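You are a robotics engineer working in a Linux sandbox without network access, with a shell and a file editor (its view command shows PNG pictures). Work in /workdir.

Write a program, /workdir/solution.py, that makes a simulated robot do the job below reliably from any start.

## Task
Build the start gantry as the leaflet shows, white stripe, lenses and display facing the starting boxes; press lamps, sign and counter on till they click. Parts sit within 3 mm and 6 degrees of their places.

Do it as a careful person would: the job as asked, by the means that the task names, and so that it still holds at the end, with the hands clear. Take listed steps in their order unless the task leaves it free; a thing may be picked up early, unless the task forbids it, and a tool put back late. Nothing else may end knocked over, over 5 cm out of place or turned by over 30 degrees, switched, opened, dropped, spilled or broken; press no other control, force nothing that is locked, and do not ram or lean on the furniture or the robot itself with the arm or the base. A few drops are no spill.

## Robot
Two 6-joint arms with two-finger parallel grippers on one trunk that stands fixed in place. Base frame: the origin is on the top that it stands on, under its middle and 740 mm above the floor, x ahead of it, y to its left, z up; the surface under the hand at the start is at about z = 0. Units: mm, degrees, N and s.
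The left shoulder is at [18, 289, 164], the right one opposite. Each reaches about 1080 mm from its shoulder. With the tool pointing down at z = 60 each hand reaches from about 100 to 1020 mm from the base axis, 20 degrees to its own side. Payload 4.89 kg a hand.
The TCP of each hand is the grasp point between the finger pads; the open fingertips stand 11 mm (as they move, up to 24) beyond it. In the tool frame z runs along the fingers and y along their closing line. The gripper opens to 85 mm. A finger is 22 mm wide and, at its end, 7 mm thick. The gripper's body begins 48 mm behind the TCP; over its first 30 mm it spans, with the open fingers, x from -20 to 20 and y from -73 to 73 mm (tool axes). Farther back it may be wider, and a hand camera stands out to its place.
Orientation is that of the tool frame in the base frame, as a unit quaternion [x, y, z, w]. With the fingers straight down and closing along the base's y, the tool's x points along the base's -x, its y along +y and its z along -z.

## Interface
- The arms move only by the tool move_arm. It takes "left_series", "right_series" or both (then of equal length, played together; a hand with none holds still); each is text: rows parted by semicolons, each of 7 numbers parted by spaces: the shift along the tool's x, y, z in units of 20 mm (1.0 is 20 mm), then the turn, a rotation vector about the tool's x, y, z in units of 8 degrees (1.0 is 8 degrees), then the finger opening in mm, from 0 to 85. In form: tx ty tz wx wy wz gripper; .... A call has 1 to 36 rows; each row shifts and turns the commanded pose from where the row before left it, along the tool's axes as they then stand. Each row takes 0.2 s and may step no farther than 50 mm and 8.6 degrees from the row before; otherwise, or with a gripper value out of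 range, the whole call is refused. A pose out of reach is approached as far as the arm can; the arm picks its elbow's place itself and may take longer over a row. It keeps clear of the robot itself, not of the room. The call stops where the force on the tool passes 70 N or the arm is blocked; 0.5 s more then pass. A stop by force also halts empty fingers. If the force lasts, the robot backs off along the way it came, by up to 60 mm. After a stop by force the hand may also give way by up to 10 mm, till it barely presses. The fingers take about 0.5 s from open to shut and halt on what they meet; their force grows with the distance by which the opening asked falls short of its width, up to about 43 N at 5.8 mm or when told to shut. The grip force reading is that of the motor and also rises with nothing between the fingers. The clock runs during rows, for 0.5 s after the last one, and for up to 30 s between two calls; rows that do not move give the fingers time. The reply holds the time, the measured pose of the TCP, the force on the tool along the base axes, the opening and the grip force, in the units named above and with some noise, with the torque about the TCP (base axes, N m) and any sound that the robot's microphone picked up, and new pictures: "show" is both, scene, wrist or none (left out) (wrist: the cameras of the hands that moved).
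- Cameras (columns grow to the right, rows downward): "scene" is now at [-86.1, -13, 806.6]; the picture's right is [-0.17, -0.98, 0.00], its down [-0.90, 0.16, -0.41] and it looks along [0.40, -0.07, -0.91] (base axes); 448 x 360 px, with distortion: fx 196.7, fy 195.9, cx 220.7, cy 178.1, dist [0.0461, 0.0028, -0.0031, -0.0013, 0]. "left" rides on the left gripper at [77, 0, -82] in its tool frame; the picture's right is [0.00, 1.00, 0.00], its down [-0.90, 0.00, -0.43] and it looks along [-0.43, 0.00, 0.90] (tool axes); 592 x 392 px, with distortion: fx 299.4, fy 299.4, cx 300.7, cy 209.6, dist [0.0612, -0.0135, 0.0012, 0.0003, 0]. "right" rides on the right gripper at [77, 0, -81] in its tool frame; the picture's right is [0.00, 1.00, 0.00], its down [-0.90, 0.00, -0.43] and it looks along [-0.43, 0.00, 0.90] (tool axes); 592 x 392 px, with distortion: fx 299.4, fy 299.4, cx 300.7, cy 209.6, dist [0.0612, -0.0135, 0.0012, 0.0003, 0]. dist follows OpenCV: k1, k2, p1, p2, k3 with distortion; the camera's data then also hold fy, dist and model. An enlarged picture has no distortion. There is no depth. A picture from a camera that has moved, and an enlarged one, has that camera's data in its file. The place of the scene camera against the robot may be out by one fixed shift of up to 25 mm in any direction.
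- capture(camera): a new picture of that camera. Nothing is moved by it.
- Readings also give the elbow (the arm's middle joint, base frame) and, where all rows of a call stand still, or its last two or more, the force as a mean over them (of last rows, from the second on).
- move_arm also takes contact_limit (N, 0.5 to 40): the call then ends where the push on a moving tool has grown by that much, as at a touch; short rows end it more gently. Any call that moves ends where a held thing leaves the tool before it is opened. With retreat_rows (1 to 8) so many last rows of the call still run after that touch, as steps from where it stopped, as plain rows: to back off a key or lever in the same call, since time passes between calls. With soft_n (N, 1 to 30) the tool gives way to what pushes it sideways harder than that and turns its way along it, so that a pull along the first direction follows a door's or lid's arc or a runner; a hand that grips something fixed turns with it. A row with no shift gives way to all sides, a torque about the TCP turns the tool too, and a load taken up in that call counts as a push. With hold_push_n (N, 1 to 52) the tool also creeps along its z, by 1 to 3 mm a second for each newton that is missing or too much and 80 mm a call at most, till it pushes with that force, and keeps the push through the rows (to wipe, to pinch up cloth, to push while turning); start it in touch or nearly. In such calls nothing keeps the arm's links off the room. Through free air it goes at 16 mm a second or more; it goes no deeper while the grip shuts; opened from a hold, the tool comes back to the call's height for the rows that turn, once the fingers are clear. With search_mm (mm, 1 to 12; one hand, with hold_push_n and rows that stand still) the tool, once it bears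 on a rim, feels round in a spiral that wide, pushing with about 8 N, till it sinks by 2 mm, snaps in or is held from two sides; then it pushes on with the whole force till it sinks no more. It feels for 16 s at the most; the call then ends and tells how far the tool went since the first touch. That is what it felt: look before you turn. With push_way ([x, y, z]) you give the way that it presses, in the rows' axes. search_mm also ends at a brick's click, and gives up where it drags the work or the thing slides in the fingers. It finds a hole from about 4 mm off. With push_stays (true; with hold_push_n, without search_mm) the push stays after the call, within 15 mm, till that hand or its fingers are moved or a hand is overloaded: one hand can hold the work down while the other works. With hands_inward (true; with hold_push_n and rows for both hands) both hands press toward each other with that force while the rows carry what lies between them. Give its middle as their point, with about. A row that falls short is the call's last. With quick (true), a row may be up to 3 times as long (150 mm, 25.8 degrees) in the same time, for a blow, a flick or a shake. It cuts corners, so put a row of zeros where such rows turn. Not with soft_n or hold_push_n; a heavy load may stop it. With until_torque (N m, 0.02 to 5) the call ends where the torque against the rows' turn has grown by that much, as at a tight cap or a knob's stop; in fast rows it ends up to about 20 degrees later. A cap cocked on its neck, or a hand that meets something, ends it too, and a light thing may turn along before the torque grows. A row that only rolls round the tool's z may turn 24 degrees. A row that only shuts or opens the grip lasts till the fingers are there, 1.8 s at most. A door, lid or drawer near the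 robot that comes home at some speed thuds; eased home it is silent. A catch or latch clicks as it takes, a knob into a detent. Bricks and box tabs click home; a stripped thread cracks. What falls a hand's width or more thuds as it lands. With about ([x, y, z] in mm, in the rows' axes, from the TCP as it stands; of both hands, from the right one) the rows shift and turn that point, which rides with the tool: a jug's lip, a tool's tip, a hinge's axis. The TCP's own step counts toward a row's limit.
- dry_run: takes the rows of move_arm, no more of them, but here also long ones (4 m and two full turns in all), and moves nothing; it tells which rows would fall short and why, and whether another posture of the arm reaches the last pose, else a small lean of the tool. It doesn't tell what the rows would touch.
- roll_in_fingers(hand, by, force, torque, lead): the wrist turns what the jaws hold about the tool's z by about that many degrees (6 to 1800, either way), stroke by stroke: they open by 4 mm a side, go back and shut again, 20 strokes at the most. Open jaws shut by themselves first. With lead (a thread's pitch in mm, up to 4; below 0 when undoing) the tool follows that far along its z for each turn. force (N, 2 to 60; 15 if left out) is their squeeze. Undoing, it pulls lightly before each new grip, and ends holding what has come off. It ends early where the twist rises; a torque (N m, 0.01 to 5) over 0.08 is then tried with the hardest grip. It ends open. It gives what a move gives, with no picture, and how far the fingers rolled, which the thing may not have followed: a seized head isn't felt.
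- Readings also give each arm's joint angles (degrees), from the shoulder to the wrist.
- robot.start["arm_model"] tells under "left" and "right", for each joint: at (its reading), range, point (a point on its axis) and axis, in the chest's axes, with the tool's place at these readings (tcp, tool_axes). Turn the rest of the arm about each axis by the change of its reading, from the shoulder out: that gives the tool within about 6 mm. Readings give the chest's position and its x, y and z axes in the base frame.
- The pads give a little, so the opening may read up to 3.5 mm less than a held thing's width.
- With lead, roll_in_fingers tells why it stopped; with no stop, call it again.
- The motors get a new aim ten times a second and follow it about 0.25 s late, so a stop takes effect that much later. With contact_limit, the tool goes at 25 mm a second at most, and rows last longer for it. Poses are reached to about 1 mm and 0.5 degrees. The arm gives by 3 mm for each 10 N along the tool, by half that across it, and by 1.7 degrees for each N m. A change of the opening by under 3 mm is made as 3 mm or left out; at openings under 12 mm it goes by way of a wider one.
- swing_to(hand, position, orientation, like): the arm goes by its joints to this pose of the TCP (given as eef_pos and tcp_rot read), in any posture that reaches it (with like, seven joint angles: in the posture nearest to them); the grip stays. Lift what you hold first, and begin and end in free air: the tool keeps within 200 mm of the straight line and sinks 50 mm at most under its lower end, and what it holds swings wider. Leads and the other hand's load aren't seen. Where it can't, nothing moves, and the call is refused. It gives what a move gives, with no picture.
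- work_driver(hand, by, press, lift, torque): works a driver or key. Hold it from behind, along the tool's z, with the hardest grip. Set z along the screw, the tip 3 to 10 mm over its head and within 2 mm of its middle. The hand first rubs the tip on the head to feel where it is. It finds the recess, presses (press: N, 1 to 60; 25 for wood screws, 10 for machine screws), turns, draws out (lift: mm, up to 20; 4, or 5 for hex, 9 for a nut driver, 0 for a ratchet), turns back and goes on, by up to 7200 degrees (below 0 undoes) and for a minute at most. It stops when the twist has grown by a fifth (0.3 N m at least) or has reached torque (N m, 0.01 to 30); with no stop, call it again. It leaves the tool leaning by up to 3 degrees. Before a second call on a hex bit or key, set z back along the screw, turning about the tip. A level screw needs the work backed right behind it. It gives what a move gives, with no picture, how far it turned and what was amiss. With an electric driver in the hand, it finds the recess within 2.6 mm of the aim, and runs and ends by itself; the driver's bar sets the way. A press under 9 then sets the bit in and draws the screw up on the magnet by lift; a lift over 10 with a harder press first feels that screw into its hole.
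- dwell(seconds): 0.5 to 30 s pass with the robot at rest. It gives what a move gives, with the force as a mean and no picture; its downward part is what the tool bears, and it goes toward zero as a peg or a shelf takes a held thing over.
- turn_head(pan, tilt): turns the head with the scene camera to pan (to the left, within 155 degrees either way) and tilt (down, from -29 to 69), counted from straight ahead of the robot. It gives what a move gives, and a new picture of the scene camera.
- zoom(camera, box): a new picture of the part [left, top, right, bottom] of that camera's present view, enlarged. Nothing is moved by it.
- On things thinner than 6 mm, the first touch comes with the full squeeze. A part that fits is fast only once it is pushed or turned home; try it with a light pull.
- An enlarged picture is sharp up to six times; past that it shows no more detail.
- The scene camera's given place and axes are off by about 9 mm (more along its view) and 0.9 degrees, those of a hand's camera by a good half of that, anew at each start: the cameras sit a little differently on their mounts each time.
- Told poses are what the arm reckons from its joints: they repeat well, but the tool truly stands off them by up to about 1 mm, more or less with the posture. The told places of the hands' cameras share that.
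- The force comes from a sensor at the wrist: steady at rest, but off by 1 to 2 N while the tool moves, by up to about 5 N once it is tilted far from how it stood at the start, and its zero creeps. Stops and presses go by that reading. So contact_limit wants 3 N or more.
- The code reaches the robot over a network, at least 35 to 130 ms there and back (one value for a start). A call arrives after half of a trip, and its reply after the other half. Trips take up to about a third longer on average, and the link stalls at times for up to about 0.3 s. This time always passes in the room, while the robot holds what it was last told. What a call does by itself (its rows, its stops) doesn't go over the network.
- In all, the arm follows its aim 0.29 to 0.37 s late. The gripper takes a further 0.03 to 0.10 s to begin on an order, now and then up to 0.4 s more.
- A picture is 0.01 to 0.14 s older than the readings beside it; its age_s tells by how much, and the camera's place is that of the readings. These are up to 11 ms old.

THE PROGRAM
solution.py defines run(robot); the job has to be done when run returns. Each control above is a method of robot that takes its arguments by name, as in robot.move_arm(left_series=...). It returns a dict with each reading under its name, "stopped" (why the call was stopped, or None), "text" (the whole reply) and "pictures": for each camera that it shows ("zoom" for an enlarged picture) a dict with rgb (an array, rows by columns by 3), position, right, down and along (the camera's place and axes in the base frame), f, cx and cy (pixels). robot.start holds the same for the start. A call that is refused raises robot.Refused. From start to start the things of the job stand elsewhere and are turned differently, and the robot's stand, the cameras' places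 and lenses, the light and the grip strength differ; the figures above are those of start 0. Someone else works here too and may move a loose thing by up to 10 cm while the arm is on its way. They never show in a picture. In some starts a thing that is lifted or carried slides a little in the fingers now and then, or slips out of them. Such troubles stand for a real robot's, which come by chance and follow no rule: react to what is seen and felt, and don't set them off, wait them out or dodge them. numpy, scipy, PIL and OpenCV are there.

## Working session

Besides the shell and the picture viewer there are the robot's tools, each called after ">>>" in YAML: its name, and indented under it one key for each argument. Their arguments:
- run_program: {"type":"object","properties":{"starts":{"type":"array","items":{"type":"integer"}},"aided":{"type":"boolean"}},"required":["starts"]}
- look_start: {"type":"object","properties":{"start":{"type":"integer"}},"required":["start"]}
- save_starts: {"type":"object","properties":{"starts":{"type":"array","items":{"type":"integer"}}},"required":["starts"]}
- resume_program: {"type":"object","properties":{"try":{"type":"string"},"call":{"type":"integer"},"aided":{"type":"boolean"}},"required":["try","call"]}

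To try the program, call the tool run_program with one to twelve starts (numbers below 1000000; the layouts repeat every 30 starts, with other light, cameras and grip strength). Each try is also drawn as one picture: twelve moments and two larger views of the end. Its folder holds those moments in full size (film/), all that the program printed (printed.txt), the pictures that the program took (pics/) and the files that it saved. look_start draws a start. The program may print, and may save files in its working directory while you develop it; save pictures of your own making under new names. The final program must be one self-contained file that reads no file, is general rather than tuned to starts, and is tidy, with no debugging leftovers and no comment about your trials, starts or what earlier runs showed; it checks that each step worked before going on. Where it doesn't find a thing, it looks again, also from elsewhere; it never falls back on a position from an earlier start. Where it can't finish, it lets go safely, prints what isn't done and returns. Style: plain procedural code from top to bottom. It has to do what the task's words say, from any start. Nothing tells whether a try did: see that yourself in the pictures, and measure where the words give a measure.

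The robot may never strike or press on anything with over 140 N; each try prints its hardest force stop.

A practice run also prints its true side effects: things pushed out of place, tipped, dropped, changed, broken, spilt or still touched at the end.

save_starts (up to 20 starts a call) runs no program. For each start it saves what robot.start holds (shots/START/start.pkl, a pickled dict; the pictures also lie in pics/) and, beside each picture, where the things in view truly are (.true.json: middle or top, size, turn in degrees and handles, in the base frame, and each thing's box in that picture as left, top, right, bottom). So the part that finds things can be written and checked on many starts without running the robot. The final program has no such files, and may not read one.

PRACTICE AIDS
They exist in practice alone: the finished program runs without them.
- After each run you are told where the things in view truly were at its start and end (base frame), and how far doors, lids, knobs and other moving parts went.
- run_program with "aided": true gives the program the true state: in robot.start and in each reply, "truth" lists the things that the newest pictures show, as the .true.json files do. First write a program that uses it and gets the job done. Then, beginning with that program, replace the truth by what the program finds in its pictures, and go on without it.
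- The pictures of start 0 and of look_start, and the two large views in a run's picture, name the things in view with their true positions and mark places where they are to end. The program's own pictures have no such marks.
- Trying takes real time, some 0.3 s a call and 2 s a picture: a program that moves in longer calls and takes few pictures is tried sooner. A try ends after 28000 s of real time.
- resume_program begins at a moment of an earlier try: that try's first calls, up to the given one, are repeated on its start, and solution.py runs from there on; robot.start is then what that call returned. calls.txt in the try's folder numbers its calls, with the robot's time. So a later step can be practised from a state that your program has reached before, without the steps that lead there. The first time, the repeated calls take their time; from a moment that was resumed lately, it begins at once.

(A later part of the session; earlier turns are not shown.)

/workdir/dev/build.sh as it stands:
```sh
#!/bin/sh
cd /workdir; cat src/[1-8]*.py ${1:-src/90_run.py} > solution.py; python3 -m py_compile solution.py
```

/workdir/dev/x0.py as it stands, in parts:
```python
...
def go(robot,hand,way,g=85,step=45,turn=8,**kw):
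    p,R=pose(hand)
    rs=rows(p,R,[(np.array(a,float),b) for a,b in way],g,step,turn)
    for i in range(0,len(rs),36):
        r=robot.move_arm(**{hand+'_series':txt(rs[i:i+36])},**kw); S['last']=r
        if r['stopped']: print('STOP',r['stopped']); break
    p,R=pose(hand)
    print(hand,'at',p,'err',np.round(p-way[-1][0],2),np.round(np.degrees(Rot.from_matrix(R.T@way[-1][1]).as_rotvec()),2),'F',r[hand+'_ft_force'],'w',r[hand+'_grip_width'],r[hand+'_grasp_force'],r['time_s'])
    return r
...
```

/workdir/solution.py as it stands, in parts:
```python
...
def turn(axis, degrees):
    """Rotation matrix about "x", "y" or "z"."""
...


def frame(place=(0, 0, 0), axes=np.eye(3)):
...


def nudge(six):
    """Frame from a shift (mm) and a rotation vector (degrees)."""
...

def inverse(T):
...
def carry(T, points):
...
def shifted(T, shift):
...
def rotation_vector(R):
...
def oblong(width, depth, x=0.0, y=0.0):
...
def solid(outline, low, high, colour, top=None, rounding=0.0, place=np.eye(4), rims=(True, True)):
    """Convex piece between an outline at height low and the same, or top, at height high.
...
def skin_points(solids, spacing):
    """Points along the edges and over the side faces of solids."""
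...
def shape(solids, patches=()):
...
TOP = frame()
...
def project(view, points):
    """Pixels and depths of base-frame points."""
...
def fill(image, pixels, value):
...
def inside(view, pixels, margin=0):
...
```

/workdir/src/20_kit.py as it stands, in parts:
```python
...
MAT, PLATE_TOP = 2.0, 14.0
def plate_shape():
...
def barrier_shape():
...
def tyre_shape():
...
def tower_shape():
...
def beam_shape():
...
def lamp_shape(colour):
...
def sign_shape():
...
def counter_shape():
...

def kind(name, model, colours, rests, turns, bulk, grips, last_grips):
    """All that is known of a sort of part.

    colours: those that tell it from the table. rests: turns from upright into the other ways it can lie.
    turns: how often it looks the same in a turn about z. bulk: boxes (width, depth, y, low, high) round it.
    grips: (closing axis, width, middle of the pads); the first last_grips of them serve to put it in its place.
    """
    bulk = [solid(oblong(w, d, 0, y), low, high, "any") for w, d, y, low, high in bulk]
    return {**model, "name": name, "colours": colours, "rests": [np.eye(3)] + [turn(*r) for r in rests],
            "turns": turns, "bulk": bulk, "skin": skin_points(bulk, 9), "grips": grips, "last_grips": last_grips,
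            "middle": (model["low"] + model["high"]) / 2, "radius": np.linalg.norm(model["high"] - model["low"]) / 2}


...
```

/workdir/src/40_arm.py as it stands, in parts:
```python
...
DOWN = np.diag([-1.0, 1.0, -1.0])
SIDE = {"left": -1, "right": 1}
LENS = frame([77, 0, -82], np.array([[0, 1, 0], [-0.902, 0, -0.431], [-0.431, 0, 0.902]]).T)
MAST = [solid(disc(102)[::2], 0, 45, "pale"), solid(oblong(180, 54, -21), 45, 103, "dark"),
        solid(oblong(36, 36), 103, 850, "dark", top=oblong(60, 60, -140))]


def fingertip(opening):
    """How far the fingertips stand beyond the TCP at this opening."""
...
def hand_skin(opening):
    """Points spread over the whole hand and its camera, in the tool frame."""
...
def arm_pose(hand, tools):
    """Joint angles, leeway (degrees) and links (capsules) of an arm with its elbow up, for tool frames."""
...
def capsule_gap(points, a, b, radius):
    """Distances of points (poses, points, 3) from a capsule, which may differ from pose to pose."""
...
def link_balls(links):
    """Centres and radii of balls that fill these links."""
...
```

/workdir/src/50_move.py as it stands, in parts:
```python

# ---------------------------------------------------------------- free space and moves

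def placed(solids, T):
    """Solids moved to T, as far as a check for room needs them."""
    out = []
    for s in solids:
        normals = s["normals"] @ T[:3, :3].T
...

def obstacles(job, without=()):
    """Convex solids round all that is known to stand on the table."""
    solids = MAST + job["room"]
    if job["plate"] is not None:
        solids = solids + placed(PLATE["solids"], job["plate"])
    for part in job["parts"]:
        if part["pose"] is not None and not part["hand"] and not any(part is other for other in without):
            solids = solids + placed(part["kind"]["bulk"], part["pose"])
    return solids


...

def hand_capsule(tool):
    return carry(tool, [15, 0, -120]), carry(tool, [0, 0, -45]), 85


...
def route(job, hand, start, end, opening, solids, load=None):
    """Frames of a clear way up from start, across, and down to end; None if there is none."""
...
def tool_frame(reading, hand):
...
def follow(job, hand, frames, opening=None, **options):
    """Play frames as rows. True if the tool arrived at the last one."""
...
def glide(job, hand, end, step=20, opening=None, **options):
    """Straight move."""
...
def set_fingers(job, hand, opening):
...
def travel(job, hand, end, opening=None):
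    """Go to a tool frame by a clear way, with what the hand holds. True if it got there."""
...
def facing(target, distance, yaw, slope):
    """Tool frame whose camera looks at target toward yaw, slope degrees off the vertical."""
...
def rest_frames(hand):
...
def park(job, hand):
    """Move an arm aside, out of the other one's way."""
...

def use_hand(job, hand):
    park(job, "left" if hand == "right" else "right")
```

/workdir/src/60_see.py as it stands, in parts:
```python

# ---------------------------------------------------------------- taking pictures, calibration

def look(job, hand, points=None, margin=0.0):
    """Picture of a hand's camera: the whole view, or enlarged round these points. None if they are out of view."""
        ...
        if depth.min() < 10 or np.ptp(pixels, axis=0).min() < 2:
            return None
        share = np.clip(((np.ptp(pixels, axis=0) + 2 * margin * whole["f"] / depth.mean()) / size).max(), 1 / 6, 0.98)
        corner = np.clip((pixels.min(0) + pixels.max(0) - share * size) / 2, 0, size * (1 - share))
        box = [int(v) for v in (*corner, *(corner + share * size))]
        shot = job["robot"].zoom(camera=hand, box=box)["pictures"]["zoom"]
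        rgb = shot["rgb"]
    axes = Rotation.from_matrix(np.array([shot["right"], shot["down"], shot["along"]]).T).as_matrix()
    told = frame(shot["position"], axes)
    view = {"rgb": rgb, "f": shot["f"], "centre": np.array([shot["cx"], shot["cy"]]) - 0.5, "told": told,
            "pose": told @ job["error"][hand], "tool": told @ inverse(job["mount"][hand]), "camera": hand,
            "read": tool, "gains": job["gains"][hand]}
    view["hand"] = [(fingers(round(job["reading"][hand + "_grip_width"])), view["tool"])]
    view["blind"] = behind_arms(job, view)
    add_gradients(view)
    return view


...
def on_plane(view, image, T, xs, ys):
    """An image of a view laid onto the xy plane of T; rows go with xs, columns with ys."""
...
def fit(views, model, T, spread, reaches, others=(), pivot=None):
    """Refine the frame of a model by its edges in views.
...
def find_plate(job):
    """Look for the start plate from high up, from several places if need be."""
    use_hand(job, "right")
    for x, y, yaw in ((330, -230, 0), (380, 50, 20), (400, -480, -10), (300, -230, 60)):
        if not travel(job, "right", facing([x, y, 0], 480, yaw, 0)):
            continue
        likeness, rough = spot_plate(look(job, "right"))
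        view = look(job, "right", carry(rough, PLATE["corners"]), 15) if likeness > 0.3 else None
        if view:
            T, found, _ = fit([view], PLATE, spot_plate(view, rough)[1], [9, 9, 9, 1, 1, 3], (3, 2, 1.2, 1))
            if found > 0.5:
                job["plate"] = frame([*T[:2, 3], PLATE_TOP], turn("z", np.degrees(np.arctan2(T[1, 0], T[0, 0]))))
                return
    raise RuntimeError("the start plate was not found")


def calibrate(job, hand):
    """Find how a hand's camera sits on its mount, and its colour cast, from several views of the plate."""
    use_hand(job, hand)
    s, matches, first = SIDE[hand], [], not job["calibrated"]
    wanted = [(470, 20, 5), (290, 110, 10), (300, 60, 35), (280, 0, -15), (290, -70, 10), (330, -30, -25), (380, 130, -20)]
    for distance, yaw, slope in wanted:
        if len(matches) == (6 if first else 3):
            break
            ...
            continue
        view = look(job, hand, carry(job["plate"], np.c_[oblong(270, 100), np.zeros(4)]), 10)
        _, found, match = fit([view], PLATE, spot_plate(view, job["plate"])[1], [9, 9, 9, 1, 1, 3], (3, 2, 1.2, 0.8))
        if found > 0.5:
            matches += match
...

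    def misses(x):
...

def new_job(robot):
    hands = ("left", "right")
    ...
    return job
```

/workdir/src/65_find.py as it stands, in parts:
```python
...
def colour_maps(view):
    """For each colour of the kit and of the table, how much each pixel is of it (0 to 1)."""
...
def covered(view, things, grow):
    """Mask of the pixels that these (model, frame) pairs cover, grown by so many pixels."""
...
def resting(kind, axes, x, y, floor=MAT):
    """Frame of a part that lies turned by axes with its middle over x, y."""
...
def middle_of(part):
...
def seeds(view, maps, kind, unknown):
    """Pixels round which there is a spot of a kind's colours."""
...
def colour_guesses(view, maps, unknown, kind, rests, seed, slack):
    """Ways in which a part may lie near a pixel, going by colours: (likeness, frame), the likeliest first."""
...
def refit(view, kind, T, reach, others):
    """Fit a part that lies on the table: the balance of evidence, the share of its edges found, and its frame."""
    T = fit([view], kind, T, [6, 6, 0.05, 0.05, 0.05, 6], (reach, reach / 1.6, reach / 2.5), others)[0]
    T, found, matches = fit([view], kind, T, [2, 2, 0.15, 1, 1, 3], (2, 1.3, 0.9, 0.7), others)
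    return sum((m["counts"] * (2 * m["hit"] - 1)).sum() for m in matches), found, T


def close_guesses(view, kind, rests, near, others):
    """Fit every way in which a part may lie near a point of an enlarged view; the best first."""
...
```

View /tmp/a.png

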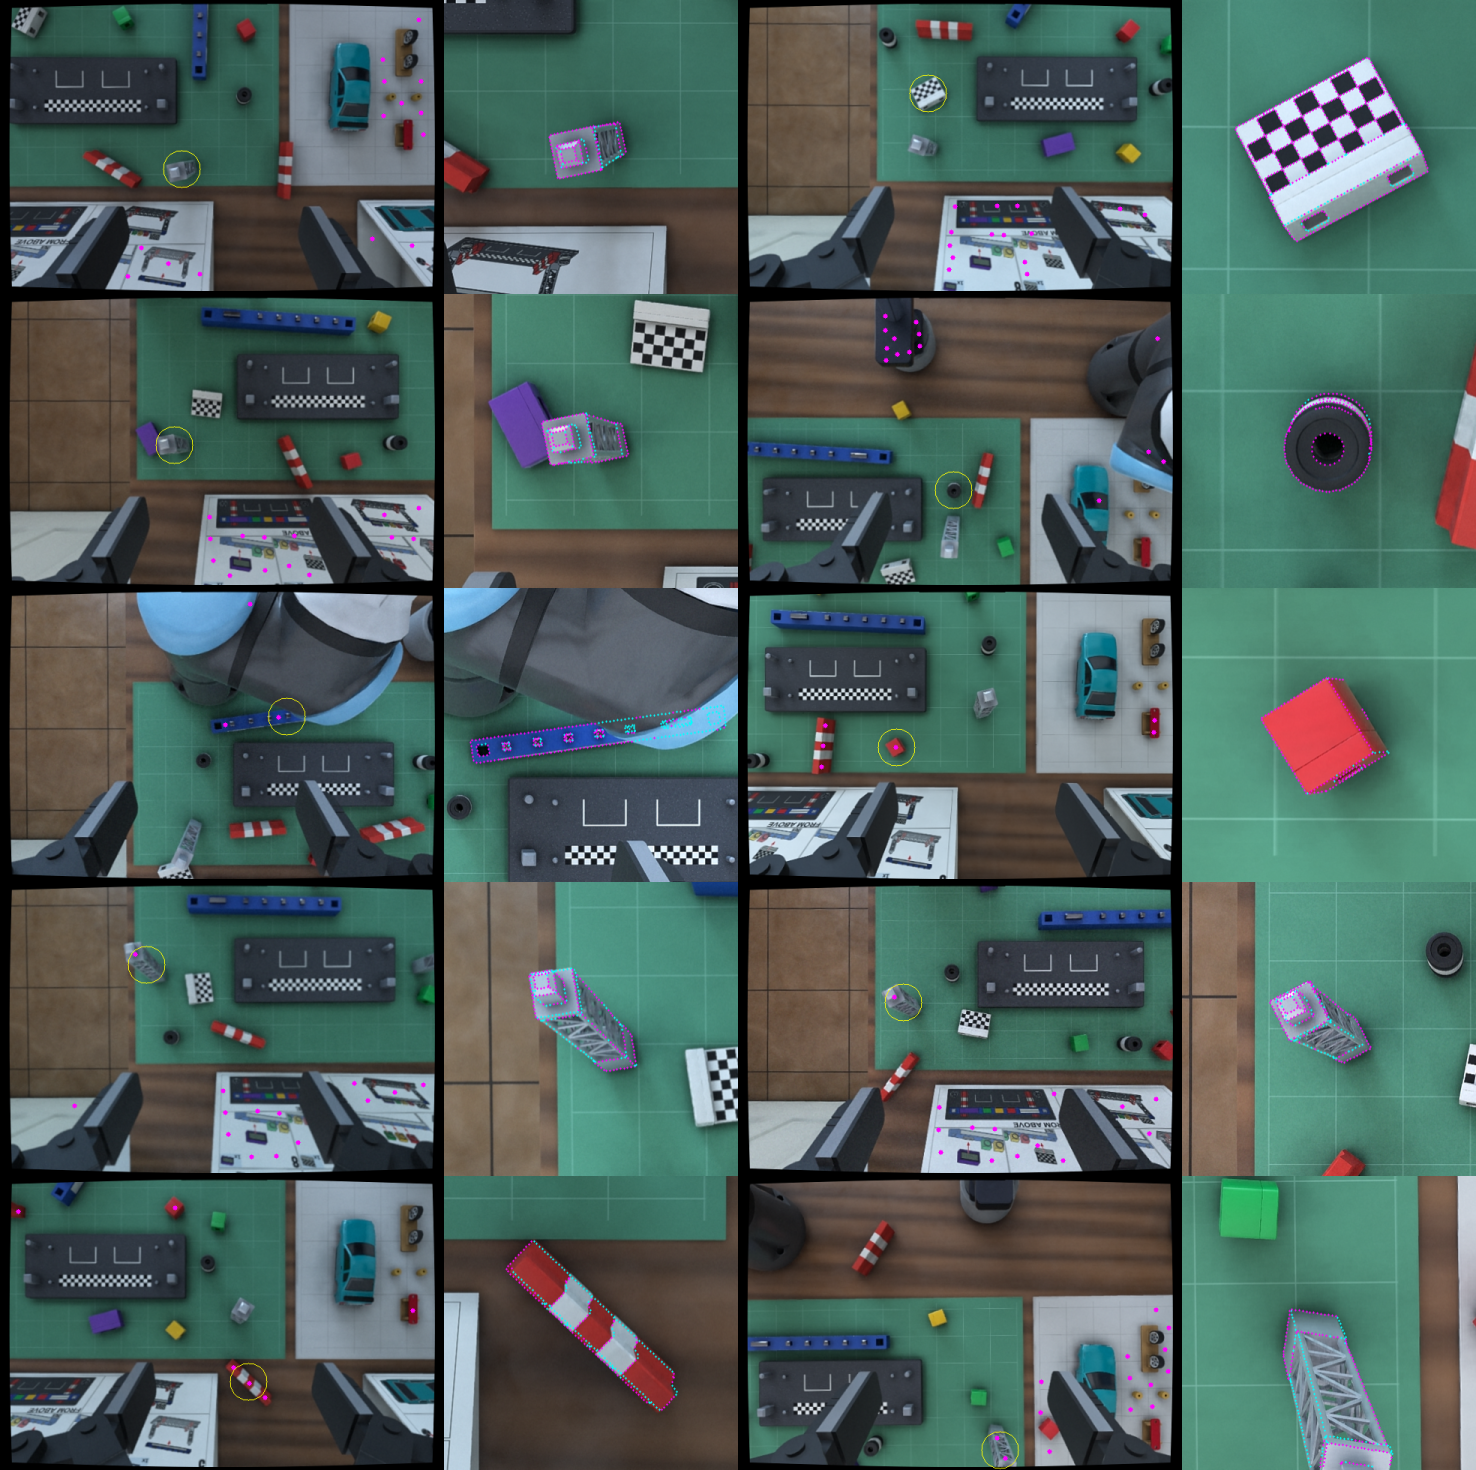

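```bash
cd /workdir; python3 - <<'E'
p='src/50_move.py'; s=open(p).read()
a=s.index('def obstacles'); b=s.index('def hand_capsule')
s=s[:a]+'''def standing(job, without=None):
    """The parts whose place on the table or in the gantry is known."""
    return [part for part in job["parts"] if part["pose"] is not None and not part["hand"] and part is not without]


def obstacles(job, without=None):
    """Convex solids round the mast and all that is known of the kit."""
    solids = MAST + ([] if job["plate"] is None else placed(PLATE["solids"], job["plate"]))
    return solids + [s for part in standing(job, without) for s in placed(part["kind"]["bulk"], part["pose"])]


def cells(points):
    """Indices into the grid over the table."""
    return tuple(np.clip(np.round((points[..., k] - steps[0]) / CELL).astype(int), 0, len(steps) - 1)
                 for k, steps in enumerate(GRID))


def gaps(points, s):
    return (points @ s["normals"].T - s["offsets"]).max(-1)


def room_left(job, hand, tools, opening, solids, load=None):
    """Least room (mm) that the arm has to spare over these tool frames; below 0 it would come too near."""
    tools = np.array(tools).reshape(-1, 4, 4)
    _, leeway, links = arm_pose(hand, tools)
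    if leeway.min() < 0:
        return leeway.min()
    skin = hand_skin(round(opening))
    pad = np.clip(2 - 0.07 * (skin[:, 2] + 10), 2, 8)
    if load is not None:
        skin, pad = np.vstack([skin, load]), np.r_[pad, np.zeros(len(load))]
    points = skin @ tools[:, :3, :3].transpose(0, 2, 1) + tools[:, None, :3, 3]
    centres, radii = link_balls(links[5:])
    room = min((points[..., 2] - job["near"][cells(points)] - pad).min() - 0.8,
               (centres[..., 2] - radii - job["round"][cells(centres)]).min())
    if room >= 0:
        room = min([room] + [capsule_gap(points, *link).min() - 20 for link in links[:4] + links[5:6]])
    if room < 0:
        return room
    centres, radii = link_balls(links[2:])
    points, pad = np.concatenate([points, centres], 1), np.r_[pad, radii + 8]
    other = OTHER[hand]
    for a, b, radius in arm_pose(other, job["aim"][other][None])[2] + [hand_capsule(job["aim"][other])]:
        if capsule_gap(np.concatenate([centres, tools[:, None, :3, 3]], 1), a, b, radius).min() < 200:
            room = min(room, (capsule_gap(points, a, b, radius) - pad).min() - 28)
    points, pad = points.reshape(-1, 3), np.tile(pad, len(tools))
    low, high = (points - pad[:, None]).min(0) - 30, (points + pad[:, None]).max(0) + 30
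    for s in solids:
        least, most = s["corners"].min(0), s["corners"].max(0)
        if room >= 0 and (least < high).all() and (most > low).all():
            near = np.flatnonzero(points[:, 2] - pad < most[2] + 30)
            room = min(room, (gaps(points[near], s) - pad[near]).min(initial=30))
    return min(room, 30)


'''+s[b:]
s=s.replace('''# ---------------------------------------------------------------- free space and moves
''','''# ---------------------------------------------------------------- free space and moves

CELL = 6.0
GRID = np.arange(-200, 1000, CELL), np.arange(-1100, 1100, CELL)

''')
s=s.replace('''    park(job, "left" if hand == "right" else "right")''','''    park(job, OTHER[hand])''')
a=s.index('def use_hand'); s=s[:a].rstrip()+'\n'
open(p,'w').write(s)
p='src/40_arm.py'; s=open(p).read()
s=s.replace('SIDE = {"left": -1, "right": 1}\n','SIDE = {"right": 1, "left": -1}\nOTHER = {"right": "left", "left": "right"}\n')
open(p,'w').write(s)
p='src/60_see.py'; s=open(p).read()
s=s.replace('use_hand(job, "right")','park(job, "left")').replace('    use_hand(job, hand)\n','')
a=s.index('def new_job')
s=s[:a]+'''def use_hand(job, hand):
    """Make way for a hand, and calibrate its camera before its first use."""
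    park(job, OTHER[hand])
    if hand not in job["calibrated"]:
        calibrate(job, hand)
'''
s=s.replace('''[9, 9, 9, 1, 1, 3], (3, 2, 1.2, 0.8))''','''[9, 9, 9, 1, 1, 3], (3, 2, 1.2, 0.8),
                              [(part["kind"], part["pose"]) for part in standing(job)])''')
open(p,'w').write(s)
p='src/65_find.py'; s=open(p).read()
s=s.replace('''    T, found, matches = fit([view], kind, T, [2, 2, 0.15, 1, 1, 3], (2, 1.3, 0.9, 0.7), others)
''','''    T, found, matches = fit([view], kind, T, [2, 2, 0.15, tilt, tilt, 3], (2, 1.3, 0.9, 0.7), others)
''').replace('''    T = fit([view], kind, T, [6, 6, 0.05''','''    tilt = max(1, 70 / kind["radius"])
    T = fit([view], kind, T, [6, 6, 0.05''')
s+='''

def in_sight(job, without=None):
    """Models and frames of all known things that may hide a part."""
    return [(PLATE, job["plate"]), (MAST_SHAPE, TOP)] + [(part["kind"], part["pose"]) for part in standing(job, without)]


def twins(kind, T):
    """The frames in which a part looks just as in T."""
    return [T @ frame(axes=turn("z", 360 * k / kind["turns"])) for k in range(kind["turns"])]


def apart(kind, a, b):
    """Distance and angle between two frames of a part."""
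    cosine = max((np.trace(T[:3, :3].T @ b[:3, :3]) - 1) / 2 for T in twins(kind, a))
    angle = np.degrees(np.arccos(np.clip(a[:3, 2] @ b[:3, 2] if kind["turns"] > 4 else cosine, -1, 1)))
    return np.linalg.norm(carry(a, kind["middle"]) - carry(b, kind["middle"])), angle


def believe(part, guesses):
    """Keep the best of the (evidence, share found, frame) guesses as a part's pose, and its rivals beside it."""
    kept = []
    for guess in sorted(guesses, key=lambda guess: -guess[0]):
        if all(apart(part["kind"], guess[2], other[2])[1] > 20 for other in kept):
            kept.append(guess)
    part["guesses"] = [guess for guess in kept[:4] if guess[0] > kept[0][0] - 150]
    part["pose"] = part["guesses"][0][2]


def certain(part):
    return len(part["guesses"]) < 2 or part["guesses"][0][0] - part["guesses"][1][0] > 70


def restudy(job, hand, part):
    """Measure a loose part anew from where the hand is. False if it does not show where it was."""
    kind = part["kind"]
    view = look(job, hand, carry(part["pose"], kind["corners"]), 10)
    if view is None:
        return False
    fits = [refit(view, kind, T, 3, in_sight(job, part)) for _, _, T in part["guesses"]]
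    if max(found for _, found, _ in fits) < 0.55:
        return False
    believe(part, [(old[0] + new[0], *new[1:]) for old, new in zip(part["guesses"], fits)])
    return True


def forget(part):
    if part["pose"] is not None:
        part["last"] = middle_of(part)
    part.update(pose=None, hand=None, seated=False)


def check_parts(job, view, maps):
    """Forget each loose part whose colours a view does not show in its place."""
    for part in standing(job):
        kind = part["kind"]
        pixels, depth = project(view, carry(part["pose"], kind["corners"]))
        if part["seated"] or depth.min() < 60 or not inside(view, pixels, 6).all():
            continue
        unknown = covered(view, view["hand"] + in_sight(job, part), 2) | view["blind"]
        body = covered(view, [(kind, part["pose"])], 0)
        shown = body & ~unknown
        if shown.sum() > 0.5 * body.sum() and sum(maps[c] for c in kind["colours"])[shown].mean() < 0.35:
            forget(part)


def spot_parts(job, hand, view, maps, any_way):
    """Look in a whole view for the parts that are missing; with any_way, also for such as have fallen over."""
    for kind in [BEAM, COUNTER, BARRIER, *LAMPS, SIGN, TYRE, TOWER]:
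        missing = [part for part in job["parts"] if part["kind"] is kind and part["pose"] is None]
        if not missing:
            continue
        rests = kind["rests"] if any_way or any(part["touched"] for part in missing) else kind["rests"][:kind["usual"]]
        unknown = covered(view, view["hand"] + in_sight(job), 2) | view["blind"]
        rough = [colour_guesses(view, maps, unknown, kind, rests, seed, 8 + 0.55 * kind["radius"])
                 for seed in seeds(view, maps, kind, unknown)]
        for likeness, T in sorted((guesses[0] for guesses in rough if guesses), key=lambda guess: -guess[0])[:5]:
            near = carry(T, kind["middle"])
            if not missing or likeness < 0.45 or any(np.linalg.norm(middle_of(p) - near) < 20 for p in standing(job)):
                continue
            close = look(job, hand, carry(T, kind["corners"]), 12 + 0.1 * kind["radius"])
            guesses = close_guesses(close, kind, rests, near, in_sight(job)) if close else []
            DBG("spot", kind["name"], near.round(), round(likeness, 2), [(int(g[0]), round(g[1], 2)) for g in guesses[:3]])
            if guesses and guesses[0][1] > 0.55 and guesses[0][0] > 20:
                missing.sort(key=lambda part: 1e4 if part["last"] is None else np.linalg.norm(part["last"] - near))
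                believe(missing.pop(0), guesses)


# ---------------------------------------------------------------- the room round the kit

def carve(job, view, maps):
    """Lower the heights that unknown things may have, wherever a view sees past them onto the bare table."""
    hand = covered(view, view["hand"], 3) | view["blind"]
    table = maps["mat"] + maps["wood"] > 0.5
    white_or_kit = (maps["pale"] > 0.5) | covered(view, in_sight(job), 4)
    rows, columns = np.indices(hand.shape)
    rays = np.dstack([columns - view["centre"][0], rows - view["centre"][1], np.full(hand.shape, view["f"])]) @ view["pose"][:3, :3].T
    reach = view["pose"][0, 3] + rays[..., 0] * view["pose"][2, 3] / np.maximum(-rays[..., 2], 1)
    bare = (table | white_or_kit & (reach < job["back"])).astype(np.uint8)
    bare = cv2.morphologyEx(cv2.morphologyEx(bare, cv2.MORPH_CLOSE, np.ones((5, 5))), cv2.MORPH_OPEN, np.ones((9, 9)))
    for level in (MAT, 15, 30, 50, 75, 110):
        if level < view["pose"][2, 3] - 60:
            free = on_plane(view, np.float32(bare * ~hand), frame([0, 0, level]), *GRID) > 0.9
            job["heights"][free] = np.minimum(job["heights"][free], level)


def map_room(job):
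    """From the carved heights, what the hand and the arm have to stay above.

    Behind the mat stand the leaflets, which lean back, and behind them the wall.
    """
    x, y = np.meshgrid(*GRID, indexing="ij")
    heights = job["heights"]
    for part in standing(job):
        outline = np.zeros(x.shape, np.uint8)
        fill(outline, np.column_stack(cells(carry(part["pose"], part["kind"]["corners"]))[::-1]), 1)
        heights[cv2.dilate(outline, np.ones((5, 5))) > 0] = MAT
    heights[(np.hypot(x - 60, np.abs(y) - 420) < 170) | (np.hypot(x, y) < 150)] = MAT
    heights = np.where((x > job["back"]) & (heights >= UNSEEN), 900, heights)
    for row in np.flatnonzero(GRID[0] > job["back"]):
        heights[row] = np.minimum(heights[row], heights[row - 1] + 2.3 * CELL)
    heights[x > job["back"] + 200] = 900
    job["near"] = cv2.dilate(heights, np.ones((3, 3)))
    job["round"] = cv2.dilate(heights, cv2.getStructuringElement(cv2.MORPH_ELLIPSE, (15, 15)))


def scan(job, hand, any_way=False):
    """Take a whole view, and bring the parts' places and the map of the room up to date with it."""
    view = look(job, hand)
    maps = colour_maps(view)
    check_parts(job, view, maps)
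    spot_parts(job, hand, view, maps, any_way)
    if job["back"] is not None:
        carve(job, view, maps)
        map_room(job)
    return view, maps


def overlook(job, hand, target, distance, slopes=(0, 15, 30), toward=None):
    """Bring a camera over a point, at the first of these slopes that the arm can reach."""
    heading = np.degrees(np.arctan2(target[1] + 420 * SIDE[hand], target[0] - 60))
    yaws = [heading + a for a in (0, 45, -45, 90, -90, 135, -135, 180)] if toward is None else [toward]
    return any(travel(job, hand, facing(target, distance + more, yaw, slope), 85)
               for slope in slopes for more in (0, 70) for yaw in yaws)


def survey(job):
    """Look over the whole table: for the parts, the mat, and what else stands there."""
    x, y = job["plate"][:2, 3]
    shots = []
    for dx, dy in ((-110, 230), (120, 230), (120, -170), (-60, -170), (-120, 20), (60, 20)):
        if any(travel(job, "right", facing([x + dx + more, y + dy, 0], 430, 0, 0), 85) for more in (0, 40, 80)):
            shots.append(scan(job, "right"))
    for view, maps in shots:
        job["mat"] |= on_plane(view, maps["mat"], frame([0, 0, MAT]), *GRID) > 0.5
    job["back"] = GRID[0][job["mat"].sum(1) > 0.5 * job["mat"].sum(1).max()].max()
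    for view, maps in shots:
        carve(job, view, maps)
    map_room(job)


def search(job):
    """Look for missing parts, first round where they were, then from ever other places. True if none is left."""
    def missing():
        return [part for part in job["parts"] if part["pose"] is None]

    x, y = job["plate"][:2, 3]
    places = [part["last"][:2] for part in missing() if part["last"] is not None]
    places += [(x + dx, y + dy) for dx, dy in ((-220, -280), (-220, 0), (-220, 280), (0, 300), (170, 300), (140, 0), (170, -250), (0, -250))]
    for hand, distance, slopes in (("right", 340, (0, 15, 30)), ("right", 360, (30, -25)), ("left", 380, (10, 30))):
        for place in places:
            if not missing():
                return True
            use_hand(job, hand)
            if overlook(job, hand, [*place, 0], distance, slopes):
                scan(job, hand, any_way=True)
    return not missing()


def inspect(job, hand, part):
    """Look at a loose part from near by, and from its ends till it is clear which way round it lies."""
    if overlook(job, hand, middle_of(part), 300):
        scan(job, hand)
        if part["pose"] is None or not restudy(job, hand, part):
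            forget(part)
            scan(job, hand, any_way=True)
    for angle in (0, 180, 50, 230, -50, 130):
        if part["pose"] is None or certain(part):
            break
        way = part["pose"][:3, 2] if abs(part["pose"][2, 2]) < 0.7 else part["pose"][:3, 1]
        toward = np.degrees(np.arctan2(way[1], way[0])) + angle
        if (overlook(job, hand, middle_of(part), 250, (40, 28), toward)
                or overlook(job, hand, middle_of(part), 250, (-22,), toward + 180)):
            restudy(job, hand, part)
    return part["pose"] is not None
'''
open(p,'w').write(s)
p='src/40_arm.py'; s=open(p).read()
s=s.replace('''top=oblong(60, 60, -140))]
''','''top=oblong(60, 60, -140))]
MAST_SHAPE = shape(MAST[:2])
''')
open(p,'w').write(s)
p='src/50_move.py'; s=open(p).read()
s=s.replace('CELL = 6.0\n','CELL, UNSEEN = 6.0, 150.0\n')
open(p,'w').write(s)

p='src/20_kit.py'; s=open(p).read()
s=s[:s.index('def kind(')]+'''def kind(name, model, colours, turns, rests, usual, bulk, grips, last_grips, peg_height):
    """All that is known of a sort of part.

    colours: those that tell it from the table. turns: how often it looks the same in a turn about z.
    rests: turns from upright into the other ways it can lie; with upright, so many are usual.
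    bulk: boxes (width, depth, y, low, high) round it.
    grips: (closing axis, width, middle); the first last_grips of them serve to put it in its place.
    """
    bulk = [solid(oblong(w, d, 0, y), low, high, "any") for w, d, y, low, high in bulk]
    return {**model, "name": name, "colours": colours, "turns": turns, "usual": usual, "peg": peg_height,
            "rests": [np.eye(3)] + [turn(*r) for r in rests], "bulk": bulk, "skin": skin_points(bulk, 9),
            "grips": grips, "last_grips": last_grips, "middle": (model["low"] + model["high"]) / 2,
            "radius": np.linalg.norm(model["high"] - model["low"]) / 2}


BOX_RESTS = [("x", 90), ("x", -90), ("y", 90), ("y", -90), ("x", 180)]
PLATE = plate_shape()
BARRIER = kind("barrier", barrier_shape(), ["red"], 2, [("y", 101)], 1, [(20, 100, 0, 0, 14.5), (12, 100, 0, 14.5, 30)],
               [("x", 12, (0, y, 23.5)) for y in (0, -16, 16, -34, 34)] + [("z", 30, (0, y, 15)) for y in (0, -30, 30)], 5, 8)
TYRE = kind("tyre stack", tyre_shape(), ["dark"], 12, [("x", 90)], 1, [(26, 26, 0, 0, 30)], [("y", 26, (0, 0, 19))], 1, 20)
TOWER = kind("tower", tower_shape(), ["pale"], 4, [("x", 90)], 1, [(24, 24, 0, 0, 120), (12, 12, 0, 120, 136)],
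             [("y", 24, (0, 0, z)) for z in (108, 70, 20)], 1, 22)
BEAM = kind("beam", beam_shape(), ["blue"], 1, [("x", 90), ("x", -90), ("x", 180)], 1,
            [(280, 24, 0, 0, 20), (210, 8, 0, 20, 27)],
            [("y", 24, (x, 0, 12)) for x in (0, -20, 20, -45, 45, -75, 75)] + [("z", 20, (x, 0, 10)) for x in (17, -51)], 5, 16)
LAMPS = [kind(colour + " lamp", lamp_shape(colour), [colour], 1, BOX_RESTS, 2, [(24, 22, -2, 0, 27)],
              [("y", 22, (0, -2, 16)), ("x", 24, (0, 0, 14)), ("z", 27, (0, 0, 13.5))], 1, 7)
         for colour in ("red", "yellow", "green")]
SIGN = kind("sign", sign_shape(), ["pale", "dark"], 2, [("x", 100.6), ("y", 90)], 2, [(54, 16, 0, 0, 13), (54, 4, 0, 13, 45)],
            [("y", 16, (0, 0, 12)), ("x", 54, (0, 0, 11))], 1, 7)
COUNTER = kind("lap counter", counter_shape(), ["purple"], 1, BOX_RESTS, 2, [(54, 18, 0, 0, 32)],
               [("y", 18, (0, 0, 19)), ("x", 54, (0, 0, 16)), ("z", 32, (0, 0, 16))], 1, 7)

# The leaflet's steps: what goes where in the plate's frame, and then what is pressed on where along the beam.
BEAM_SEAT = (0, 28, 120)
STEPS = [(BARRIER, (-98, 0, 0)), (BARRIER, (98, 0, 0)), (TYRE, (-128, -36, 0)), (TYRE, (128, -36, 0)),
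         (TOWER, (-128, 28, 0)), (TOWER, (128, 28, 0)), (BEAM, BEAM_SEAT)]
PRESSED = [(LAMPS[0], -34), (LAMPS[1], 0), (LAMPS[2], 34), (SIGN, -85), (COUNTER, 85)]
'''
open(p,'w').write(s)
E
cat > src/70_plan.py <<'E'


# ---------------------------------------------------------------- choosing grips and places

APPROACH = frame([0, 0, -45])


def grips_of(kind):
    """Every way in which the hand can hold a part, with the tool's frame in the part's."""
    if "holds" not in kind:
        kind["holds"] = []
        for number, (axis, width, middle) in enumerate(kind["grips"]):
            closing = np.eye(3)["xyz".index(axis)]
            start = np.array([0, 1.0, 0]) if axis == "z" else np.array([0, 0, -1.0])
            skin = hand_skin(width + 2)
            wanted = np.where(skin[:, 2] < fingertip(width) - 39, 4, 0.5)
            for angle, sign, depth in itertools.product(range(0, 360, 15), (1, -1), (11, 8, 5, 2)):
                along = turn(axis, angle) @ start
                tool = frame(middle + (depth - fingertip(width)) * along,
                             np.column_stack([np.cross(sign * closing, along), sign * closing, along]))
                if all((gaps(carry(tool, skin), s) > wanted).all() for s in kind["bulk"]):
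                    kind["holds"].append({"frame": tool, "width": width, "last": number < kind["last_grips"] and
                                          along[2] < -0.85, "cost": 4 * (11 - depth) + 5 * number})
    return kind["holds"]


def tilt_of(tool):
    return np.degrees(np.arccos(np.clip(-tool[2, 2], -1, 1)))


def grip_room(job, hand, grip, T, solids, gap):
    """Room to spare for a hand that comes to a part at T with the fingers wider by gap, shuts, and lifts."""
    tool = T @ grip["frame"]
    room = room_left(job, hand, [tool, shifted(tool, [0, 0, 20]), shifted(tool, [0, 0, 40])], grip["width"], solids)
    if room < 0:
        return room
    return min(room, room_left(job, hand, [tool, tool @ frame([0, 0, -20]), tool @ APPROACH], grip["width"] + gap, solids))


def with_other_parked(job, hand):
    return {**job, "aim": {hand: job["aim"][hand], OTHER[hand]: rest_frames(OTHER[hand])[0]}}


def ways_to_take(job, hand, kind, T, solids, wanted):
    """Grips on a part at T for which there is room, as (cost, grip, frame of the part), the best first."""
    tries = []
    for twin, grip in itertools.product(twins(kind, T), grips_of(kind)):
        tool = twin @ grip["frame"]
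        if abs(tool[2, 1]) < 0.25 and tilt_of(tool) < 70 and wanted(grip):
            room = grip_room(job, hand, grip, twin, solids, 16)
            if room >= 0:
                wrist = abs(arm_pose(hand, tool[None])[0][0, 5])
                tries.append((grip["cost"] + tilt_of(tool) ** 2 / 40 + wrist / 30, grip, twin))
    return sorted(tries, key=lambda way: way[0])


def has_route(job, plan, solids):
    hand, grip, kind = plan["hand"], plan["grip"], plan["part"]["kind"]
    start, end = plan["from"] @ grip["frame"], plan["to"] @ grip["frame"]
    load = carry(inverse(grip["frame"]), kind["skin"])
    lifted, hover = shifted(start, [0, 0, 40]), shifted(end, [0, 0, 40])
    return route(job, hand, lifted, hover, grip["width"], solids, load) is not None


def plan_to_seat(job, hand, part, seat):
    """A way to bring a part straight into its place, or None."""
    kind, solids, job = part["kind"], obstacles(job, part), with_other_parked(job, hand)
    for _, grip, twin in ways_to_take(job, hand, kind, part["pose"], solids, lambda grip: grip["last"]):
        ends = [(grip_room(job, hand, grip, T, solids, 10), T) for T in twins(kind, seat)]
        ends.sort(key=lambda end: abs(arm_pose(hand, (end[1] @ grip["frame"])[None])[0][0, 5]) / 30 - min(end[0], 4))
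        for room, T in ends:
            plan = {"hand": hand, "part": part, "grip": grip, "from": twin, "to": T, "seat": True}
            if room >= 0 and has_route(job, plan, solids):
                return plan
    return None


def free_spots(job, part, away):
    """Places on the mat or on the wood before it, with their distance from all else; the roomiest first."""
    x, y = np.meshgrid(*GRID, indexing="ij")
    rows, columns = (job["mat"].sum(k) > 0.5 * job["mat"].sum(k).max() for k in (1, 0))
    mat = rows[:, None] & columns
    taken = np.zeros(x.shape, np.uint8)
    for model, T in in_sight(job, part):
        fill(taken, np.column_stack(cells(carry(T, model["corners"]))[::-1]), 1)
    taken[(job["near"] > MAT) | (np.hypot(x - 60, np.abs(y) - 420) < 230)] = 1
    clear = cv2.distanceTransform(1 - taken, cv2.DIST_L2, 5) * CELL
    spots = []
    for floor, area in ((MAT, mat), (0, columns & (x > 90) & (x < GRID[0][rows].min()))):
        inner = cv2.distanceTransform(area.astype(np.uint8), cv2.DIST_L2, 5) * CELL
        for i, j in itertools.product(range(0, x.shape[0], 5), range(0, x.shape[1], 5)):
            if inner[i, j] > 32 and clear[i, j] > 40 and (away is None or np.hypot(x[i, j] - away[0], y[i, j] - away[1]) > 130):
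                way = np.linalg.norm(middle_of(part)[:2] - [x[i, j], y[i, j]])
                spots.append((way / 12 - min(clear[i, j], 85) + 25 * (floor == 0), x[i, j], y[i, j], floor))
    return [spot[1:] for spot in sorted(spots)], clear


def steps_to_upright(axes):
    return round(np.degrees(np.arccos(np.clip(axes[2, 2], -1, 1))) / 90)


def ways_to_set_down(job, hand, part, grip, rest, spots, clear, solids):
    """Frames of a part that is held by grip and set down on a free spot, turned by rest."""
    kind = part["kind"]
    for x, y, floor in spots:
        ends = [resting(kind, turn("z", yaw) @ rest, x, y, floor) for yaw in range(0, 360, 30)]
        joints, leeway, _ = arm_pose(hand, np.array(ends) @ grip["frame"])
        for k in np.argsort(np.abs(joints[:, 5]) + np.abs(joints[:, 4] - 90)):
            if (leeway[k] > 8 and clear[cells(carry(ends[k], kind["skin"]))].min() > 22
                    and grip_room(job, hand, grip, ends[k], solids, 12) >= 0):
                yield ends[k]


def plan_to_table(job, hand, part, rests, away=None):
    """A way to set a part down on a free spot in one of these rests, where it is easy to take again; or None."""
    kind, solids, job = part["kind"], obstacles(job, part), with_other_parked(job, hand)
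    spots, clear = free_spots(job, part, away)
    later = solids + placed(BEAM["bulk"], job["plate"] @ frame(BEAM_SEAT))
    options = []
    for cost, grip, twin in ways_to_take(job, hand, kind, part["pose"], solids, lambda grip: True):
        for rest in rests:
            tool = resting(kind, rest, 0, 0) @ grip["frame"]
            low = carry(tool, hand_skin(grip["width"]))[:, 2].min()
            if abs(tool[2, 1]) < 0.25 and tilt_of(tool) < 70 and low > MAT + 2.8:
                options.append((cost + tilt_of(tool) ** 2 / 40, grip, twin, rest))
    for _, grip, twin, rest in sorted(options, key=lambda option: option[0])[:8]:
        for T in itertools.islice(ways_to_set_down(job, hand, part, grip, rest, spots[:60], clear, solids), 25):
            plan = {"hand": hand, "part": part, "grip": grip, "from": twin, "to": T, "seat": False}
            if easy_to_take(job, kind, T, later) and has_route(job, plan, solids):
                return plan
    return None


def easy_to_take(job, kind, T, solids):
    """Whether the right hand can come straight down onto a part at T, with room to spare."""
    job = with_other_parked(job, "right")
    straight = [g for g in grips_of(kind) if tilt_of(T @ g["frame"]) < 12 and (g["last"] or T[2, 2] < 0.9)]
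    return any(grip_room(job, "right", grip, shifted(T, [0, 0, 8]), solids, 30) > 2 for grip in straight[:8])


def plan_move(job, part, seat):
    """The next move that brings a part nearer to its seat; with no seat, only to standing upright."""
    kind, steps = part["kind"], steps_to_upright(part["pose"])
    better = [rest for rest in kind["rests"] if steps_to_upright(rest) < steps]
    same = [max(kind["rests"], key=lambda rest: max(rest[2] @ T[2, :3] for T in twins(kind, part["pose"])))]
    for hand in SIDE:
        plan = plan_to_seat(job, hand, part, seat) if steps == 0 else plan_to_table(job, hand, part, better)
        plan = plan or plan_to_table(job, hand, part, same, middle_of(part))
        if plan:
            return plan
    return None
E
cat > src/80_work.py <<'E'


# ---------------------------------------------------------------- handling parts

def new_job(robot):
    job = {"robot": robot, "reading": robot.start, "heard": "", "plate": None, "back": None, "calibrated": [], "mount": {},
           "aim": {hand: tool_frame(robot.start, hand) for hand in SIDE}, "opening": dict.fromkeys(SIDE, 85),
           "error": dict.fromkeys(SIDE, np.eye(4)), "gains": dict.fromkeys(SIDE, np.ones(3)),
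           "parts": [{"kind": kind, "pose": None, "last": None, "hand": None, "seated": False, "touched": False}
                     for kind, _ in STEPS + PRESSED]}
    job["mat"] = np.zeros([len(steps) for steps in GRID], bool)
    for name in ("heights", "near", "round"):
        job[name] = np.full(job["mat"].shape, UNSEEN, np.float32)
    for hand in SIDE:
        shot = robot.start["pictures"][hand]
        axes = Rotation.from_matrix(np.array([shot["right"], shot["down"], shot["along"]]).T).as_matrix()
        job["mount"][hand] = inverse(job["aim"][hand]) @ frame(shot["position"], axes)
    return job


def tool_now(job, hand):
    return tool_frame(job["reading"], hand)


def still_held(job, part):
    """Check by the fingers' opening that a part is in the hand; if it is not, forget where it is."""
    hand = part["hand"]
    part["pose"] = tool_now(job, hand) @ part["in_hand"]
    if abs(job["reading"][hand + "_grip_width"] - part["grip"]["width"]) < 4:
        return True
    DBG("lost", part["kind"]["name"], job["reading"][hand + "_grip_width"], job["reading"]["stopped"], middle_of(part).round())
    let_go(job, part)
    forget(part)
    return False


def let_go(job, part, gap=12):
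    """Open the fingers and draw them back."""
    hand = part["hand"]
    set_fingers(job, hand, part["grip"]["width"] + gap)
    part["hand"] = None
    glide(job, hand, job["aim"][hand] @ APPROACH)


def measure_in_hand(job, part, view):
    """Find how a part sits between the fingers, where it may have slid or turned. False if that is unclear."""
    kind, tool = part["kind"], view["tool"]
    pivot = tool @ frame([0, 0, fingertip(part["grip"]["width"]) - 10])

    def attempt(x, z, angle, reaches):
        start = pivot @ nudge([x, 0, z, 0, angle, 0]) @ inverse(pivot) @ tool @ part["in_hand"]
        T, found, matches = fit([view], kind, start, [2, 0.5, 1, 0.4, 3, 0.4], reaches, pivot=pivot)
        return sum((2 * m["hit"] - 1).sum() for m in matches), found, T

    best = attempt(0, 0, 0, (2, 1.3, 0.9, 0.7))
    first = best[1]
    if best[1] < 0.72:
        slides = itertools.product((0, -5, 5, -10, 10), (0, 5, 10, -5), (0, -8, 8, -18, 18))
        best = max([best] + [attempt(*slide, (3.5, 2, 1.2, 0.7)) for slide in slides], key=lambda guess: guess[0])
    change = inverse(pivot) @ best[2] @ inverse(tool @ part["in_hand"]) @ pivot
    DBG("in hand", kind["name"], round(first, 2), round(best[1], 2), change[:3, 3].round(1), rotation_vector(change[:3, :3]).round(1))
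    if best[1] > 0.5:
        part["in_hand"] = inverse(tool) @ best[2]
    return best[1] > 0.5


def look_at_held(job, part, more=()):
    hand = part["hand"]
    corners = carry(part["in_hand"], part["kind"]["corners"])
    corners = carry(tool_now(job, hand), np.clip(corners, [-150, -60, -20], [60, 60, 200]))
    return look(job, hand, np.vstack([corners, *more]), 14)


def take(job, plan):
    """Grip a part as planned and lift it. False if it is not in the hand then."""
    hand, part, grip = plan["hand"], plan["part"], plan["grip"]
    kind, before = part["kind"], part["pose"]
    if not travel(job, hand, plan["from"] @ grip["frame"] @ APPROACH, grip["width"] + 16):
        return False
    if not restudy(job, hand, part):
        forget(part)
        return False
    T = max(twins(kind, part["pose"]), key=lambda twin: np.trace(twin[:3, :3].T @ plan["from"][:3, :3]))
    distance, angle = apart(kind, before, T)
    DBG("take", kind["name"], hand, middle_of(part).round(1), round(part["guesses"][0][1], 2), round(distance, 1), round(angle, 1), round(tilt_of(T @ grip["frame"])))
    if distance > 5 or angle > 9 or grip_room(job, hand, grip, T, obstacles(job, part), 16) < -2:
        return False
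    tool = T @ grip["frame"]
    glide(job, hand, tool @ frame([0, 0, -35]))
    if not glide(job, hand, tool, 9, contact_limit=9) and np.linalg.norm(tool_now(job, hand)[:3, 3] - tool[:3, 3]) > 3:
        glide(job, hand, tool @ APPROACH)
        part["touched"] = True
        return False
    held = inverse(tool_now(job, hand)) @ T
    planned = inverse(grip["frame"])
    off = held @ inverse(planned)
    part.update(hand=hand, grip=grip, touched=True,
                in_hand=nudge([off[0, 3], 0, off[2, 3], 0, rotation_vector(off[:3, :3])[1], 0]) @ planned)
    set_fingers(job, hand, 0)
    if not still_held(job, part):
        return False
    glide(job, hand, shifted(job["aim"][hand], [0, 0, 40]), 10)
    if not still_held(job, part):
        return False
    measure_in_hand(job, part, look_at_held(job, part))
    return True


def bring_over(job, part, T, height):
    """Carry a held part till it hovers over T. False if it does not get there."""
    hand = part["hand"]
    arrived = travel(job, hand, shifted(T, [0, 0, 40]) @ inverse(part["in_hand"]))
    return still_held(job, part) and arrived and (
        glide(job, hand, shifted(T, [0, 0, height]) @ inverse(part["in_hand"]), 10, contact_limit=10), still_held(job, part))[1]


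def set_down(job, part, T):
    """Lower a held part till the table bears it at T, and let go."""
    hand = part["hand"]
    if not bring_over(job, part, T, 20):
        return False
    measure_in_hand(job, part, look_at_held(job, part))
    glide(job, hand, shifted(T, [0, 0, 8]) @ inverse(part["in_hand"]), 6, contact_limit=6)
    glide(job, hand, shifted(T, [0, 0, -3]) @ inverse(part["in_hand"]), 2, contact_limit=4)
    if still_held(job, part):
        DBG("set down", part["kind"]["name"], (part["pose"][:3, 3] - T[:3, 3]).round(1), T[:3, 3].round(), round(tilt_of(job["aim"][hand])))
        let_go(job, part)
        believe(part, [(0, 1, T)])
        if not restudy(job, hand, part):
            forget(part)
    return True


def push_home(job, part, seat, pressed):
    """Lower a held part onto its pegs. Gives how far it is left above its seat, and whether it clicked."""
    hand = part["hand"]

    def left_over():
        give = 0.3 * max(0, job["reading"][hand + "_ft_force"][2])
        DBG("  push", ((tool_now(job, hand) @ part["in_hand"])[:3, 3] - seat[:3, 3]).round(1), job["reading"][hand + "_ft_force"], job["reading"]["text"].split("\n")[-3:], job["reading"]["stopped"])
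        return (tool_now(job, hand) @ part["in_hand"])[2, 3] - seat[2, 3]

    def press(force, **more):
        down = job["aim"][hand][:3, :3].T @ [0, 0, -1]
        follow(job, hand, [job["aim"][hand]] * 8, hold_push_n=force, push_way=down.round(4).tolist(), **more)

    job["heard"] = ""
    glide(job, hand, shifted(seat, [0, 0, part["kind"]["peg"] + 2]) @ inverse(part["in_hand"]), 5)
    glide(job, hand, shifted(seat, [0, 0, -2]) @ inverse(part["in_hand"]), 3, contact_limit=14)
    if left_over() > part["kind"]["peg"] - 3.2 and still_held(job, part):
        press(12, search_mm=4)
    if (pressed and "click" not in job["heard"] or left_over() > 2) and part["hand"] and still_held(job, part):
        press(32 if pressed else 15)
    return (left_over(), "click" in job["heard"]) if part["hand"] and still_held(job, part) else (99, False)


def put_in_place(job, part, seat, support):
    """Fit a held part into its seat on support, a (model, frame) pair, and let go. False if it is still held."""
    hand, kind = part["hand"], part["kind"]
    pressed = support[0] is BEAM
    for _ in range(3):
        if not bring_over(job, part, seat, kind["peg"] + 10):
            return part["hand"] is None
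        measure_in_hand(job, part, look_at_held(job, part))
        view = look(job, hand)
        others = [(p["kind"], p["pose"]) for p in standing(job) if p["kind"] is not support[0]] + [(kind, view["tool"] @ part["in_hand"])]
        T, found, _ = fit([view], *support, [1, 1, 0.5, 0.1, 0.1, 0.3], (2.5, 1.5, 1, 0.8), others, pivot=frame(seat[:3, 3]))
        seen = T @ inverse(support[1]) @ seat
        DBG("support", round(found, 2), (seen[:3, 3] - seat[:3, 3]).round(1), rotation_vector(seen[:3, :3] @ seat[:3, :3].T).round(1))
        aim = frame([*seen[:2, 3], seat[2, 3]], seat[:3, :3]) if found > 0.45 and apart(kind, seen, seat)[0] < 3 else seat
        left, clicked = push_home(job, part, aim, pressed)
        DBG("seat", kind["name"], round(left, 1), clicked)
        if part["hand"] is None:
            return True
        if left < 2.2 or clicked:
            let_go(job, part, 10)
            part.update(pose=seat, seated=True)
            return True
        glide(job, hand, shifted(job["aim"][hand], [0, 0, 25]), 8)
    return False


def bring(job, kind, seat, support):
    """Bring a loose part of a kind into its seat; with no seat, stand it upright on the table."""
    for _ in range(14):
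        if not search(job) and not any(p["kind"] is kind and not p["seated"] for p in standing(job)):
            break
        loose = [p for p in standing(job) if p["kind"] is kind and not p["seated"]]
        part = min(loose, key=lambda p: 0 if seat is None else np.linalg.norm(middle_of(p) - seat[:3, 3]))
        if seat is None and steps_to_upright(part["pose"]) == 0:
            return True
        use_hand(job, "right")
        if not inspect(job, "right", part) or not search(job):
            continue
        plan = plan_move(job, part, seat)
        if plan is None:
            DBG("no plan", kind["name"], middle_of(part))
            return False
        use_hand(job, plan["hand"])
        if not take(job, plan):
            continue
        if not (put_in_place(job, part, plan["to"], support) if plan["seat"] else set_down(job, part, plan["to"])):
            if part["hand"] and not set_down(job, part, plan["from"]) and part["hand"]:
                raise RuntimeError("stuck")
        if part["seated"]:
            return True
    return False


def build(job):
    for hand in SIDE:
        glide(job, hand, shifted(job["aim"][hand], [0, 0, max(0, 370 - job["aim"][hand][2, 3])]), 40)
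    find_plate(job)
    use_hand(job, "right")
    survey(job)
    for kind, place in STEPS:
        if kind is BEAM:
            for small, _ in PRESSED:
                bring(job, small, None, None)
        if not bring(job, kind, job["plate"] @ frame(place), (PLATE, job["plate"])):
            raise RuntimeError(f"a {kind['name']} is not in its place")
    beam = job["plate"] @ frame(BEAM_SEAT)
    for kind, x in PRESSED:
        if not bring(job, kind, beam @ frame([x, 0, 20]), (BEAM, beam)):
            raise RuntimeError(f"the {kind['name']} is not in its place")
E
cat > src/11_dbg.py <<'E'


def DBG(*a):
    with open("log.txt", "a") as f:
        print(*a, file=f)
E
cat > dev/t_all.py <<'E'

import pickle
def slim(v): return {k:a for k,a in v.items() if k not in("gx","gy","hand")}
def run(robot):
    job=new_job(robot)
    try:
        build(job)
        out=[]
        for x in (-90,0,90):
            c=carry(job["plate"],[x,28,140])
            for yaw,slope in ((0,60),(40,55),(-40,55)):
                if travel(job,"right",facing(c,220,yaw,slope),85):
                    out.append(slim(look(job,"right",carry(job["plate"],[[x-55,28,115],[x+55,28,190]]),5)))
        pickle.dump((job["plate"],out),open("m.pkl","wb"))
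    finally:
        pickle.dump({k:job[k] for k in ("heights","near","mat","back","plate")},open("room.pkl","wb"))
E
dev/build.sh dev/t_all.py; wc -l solution.py
```

```text
1561 solution.py
```

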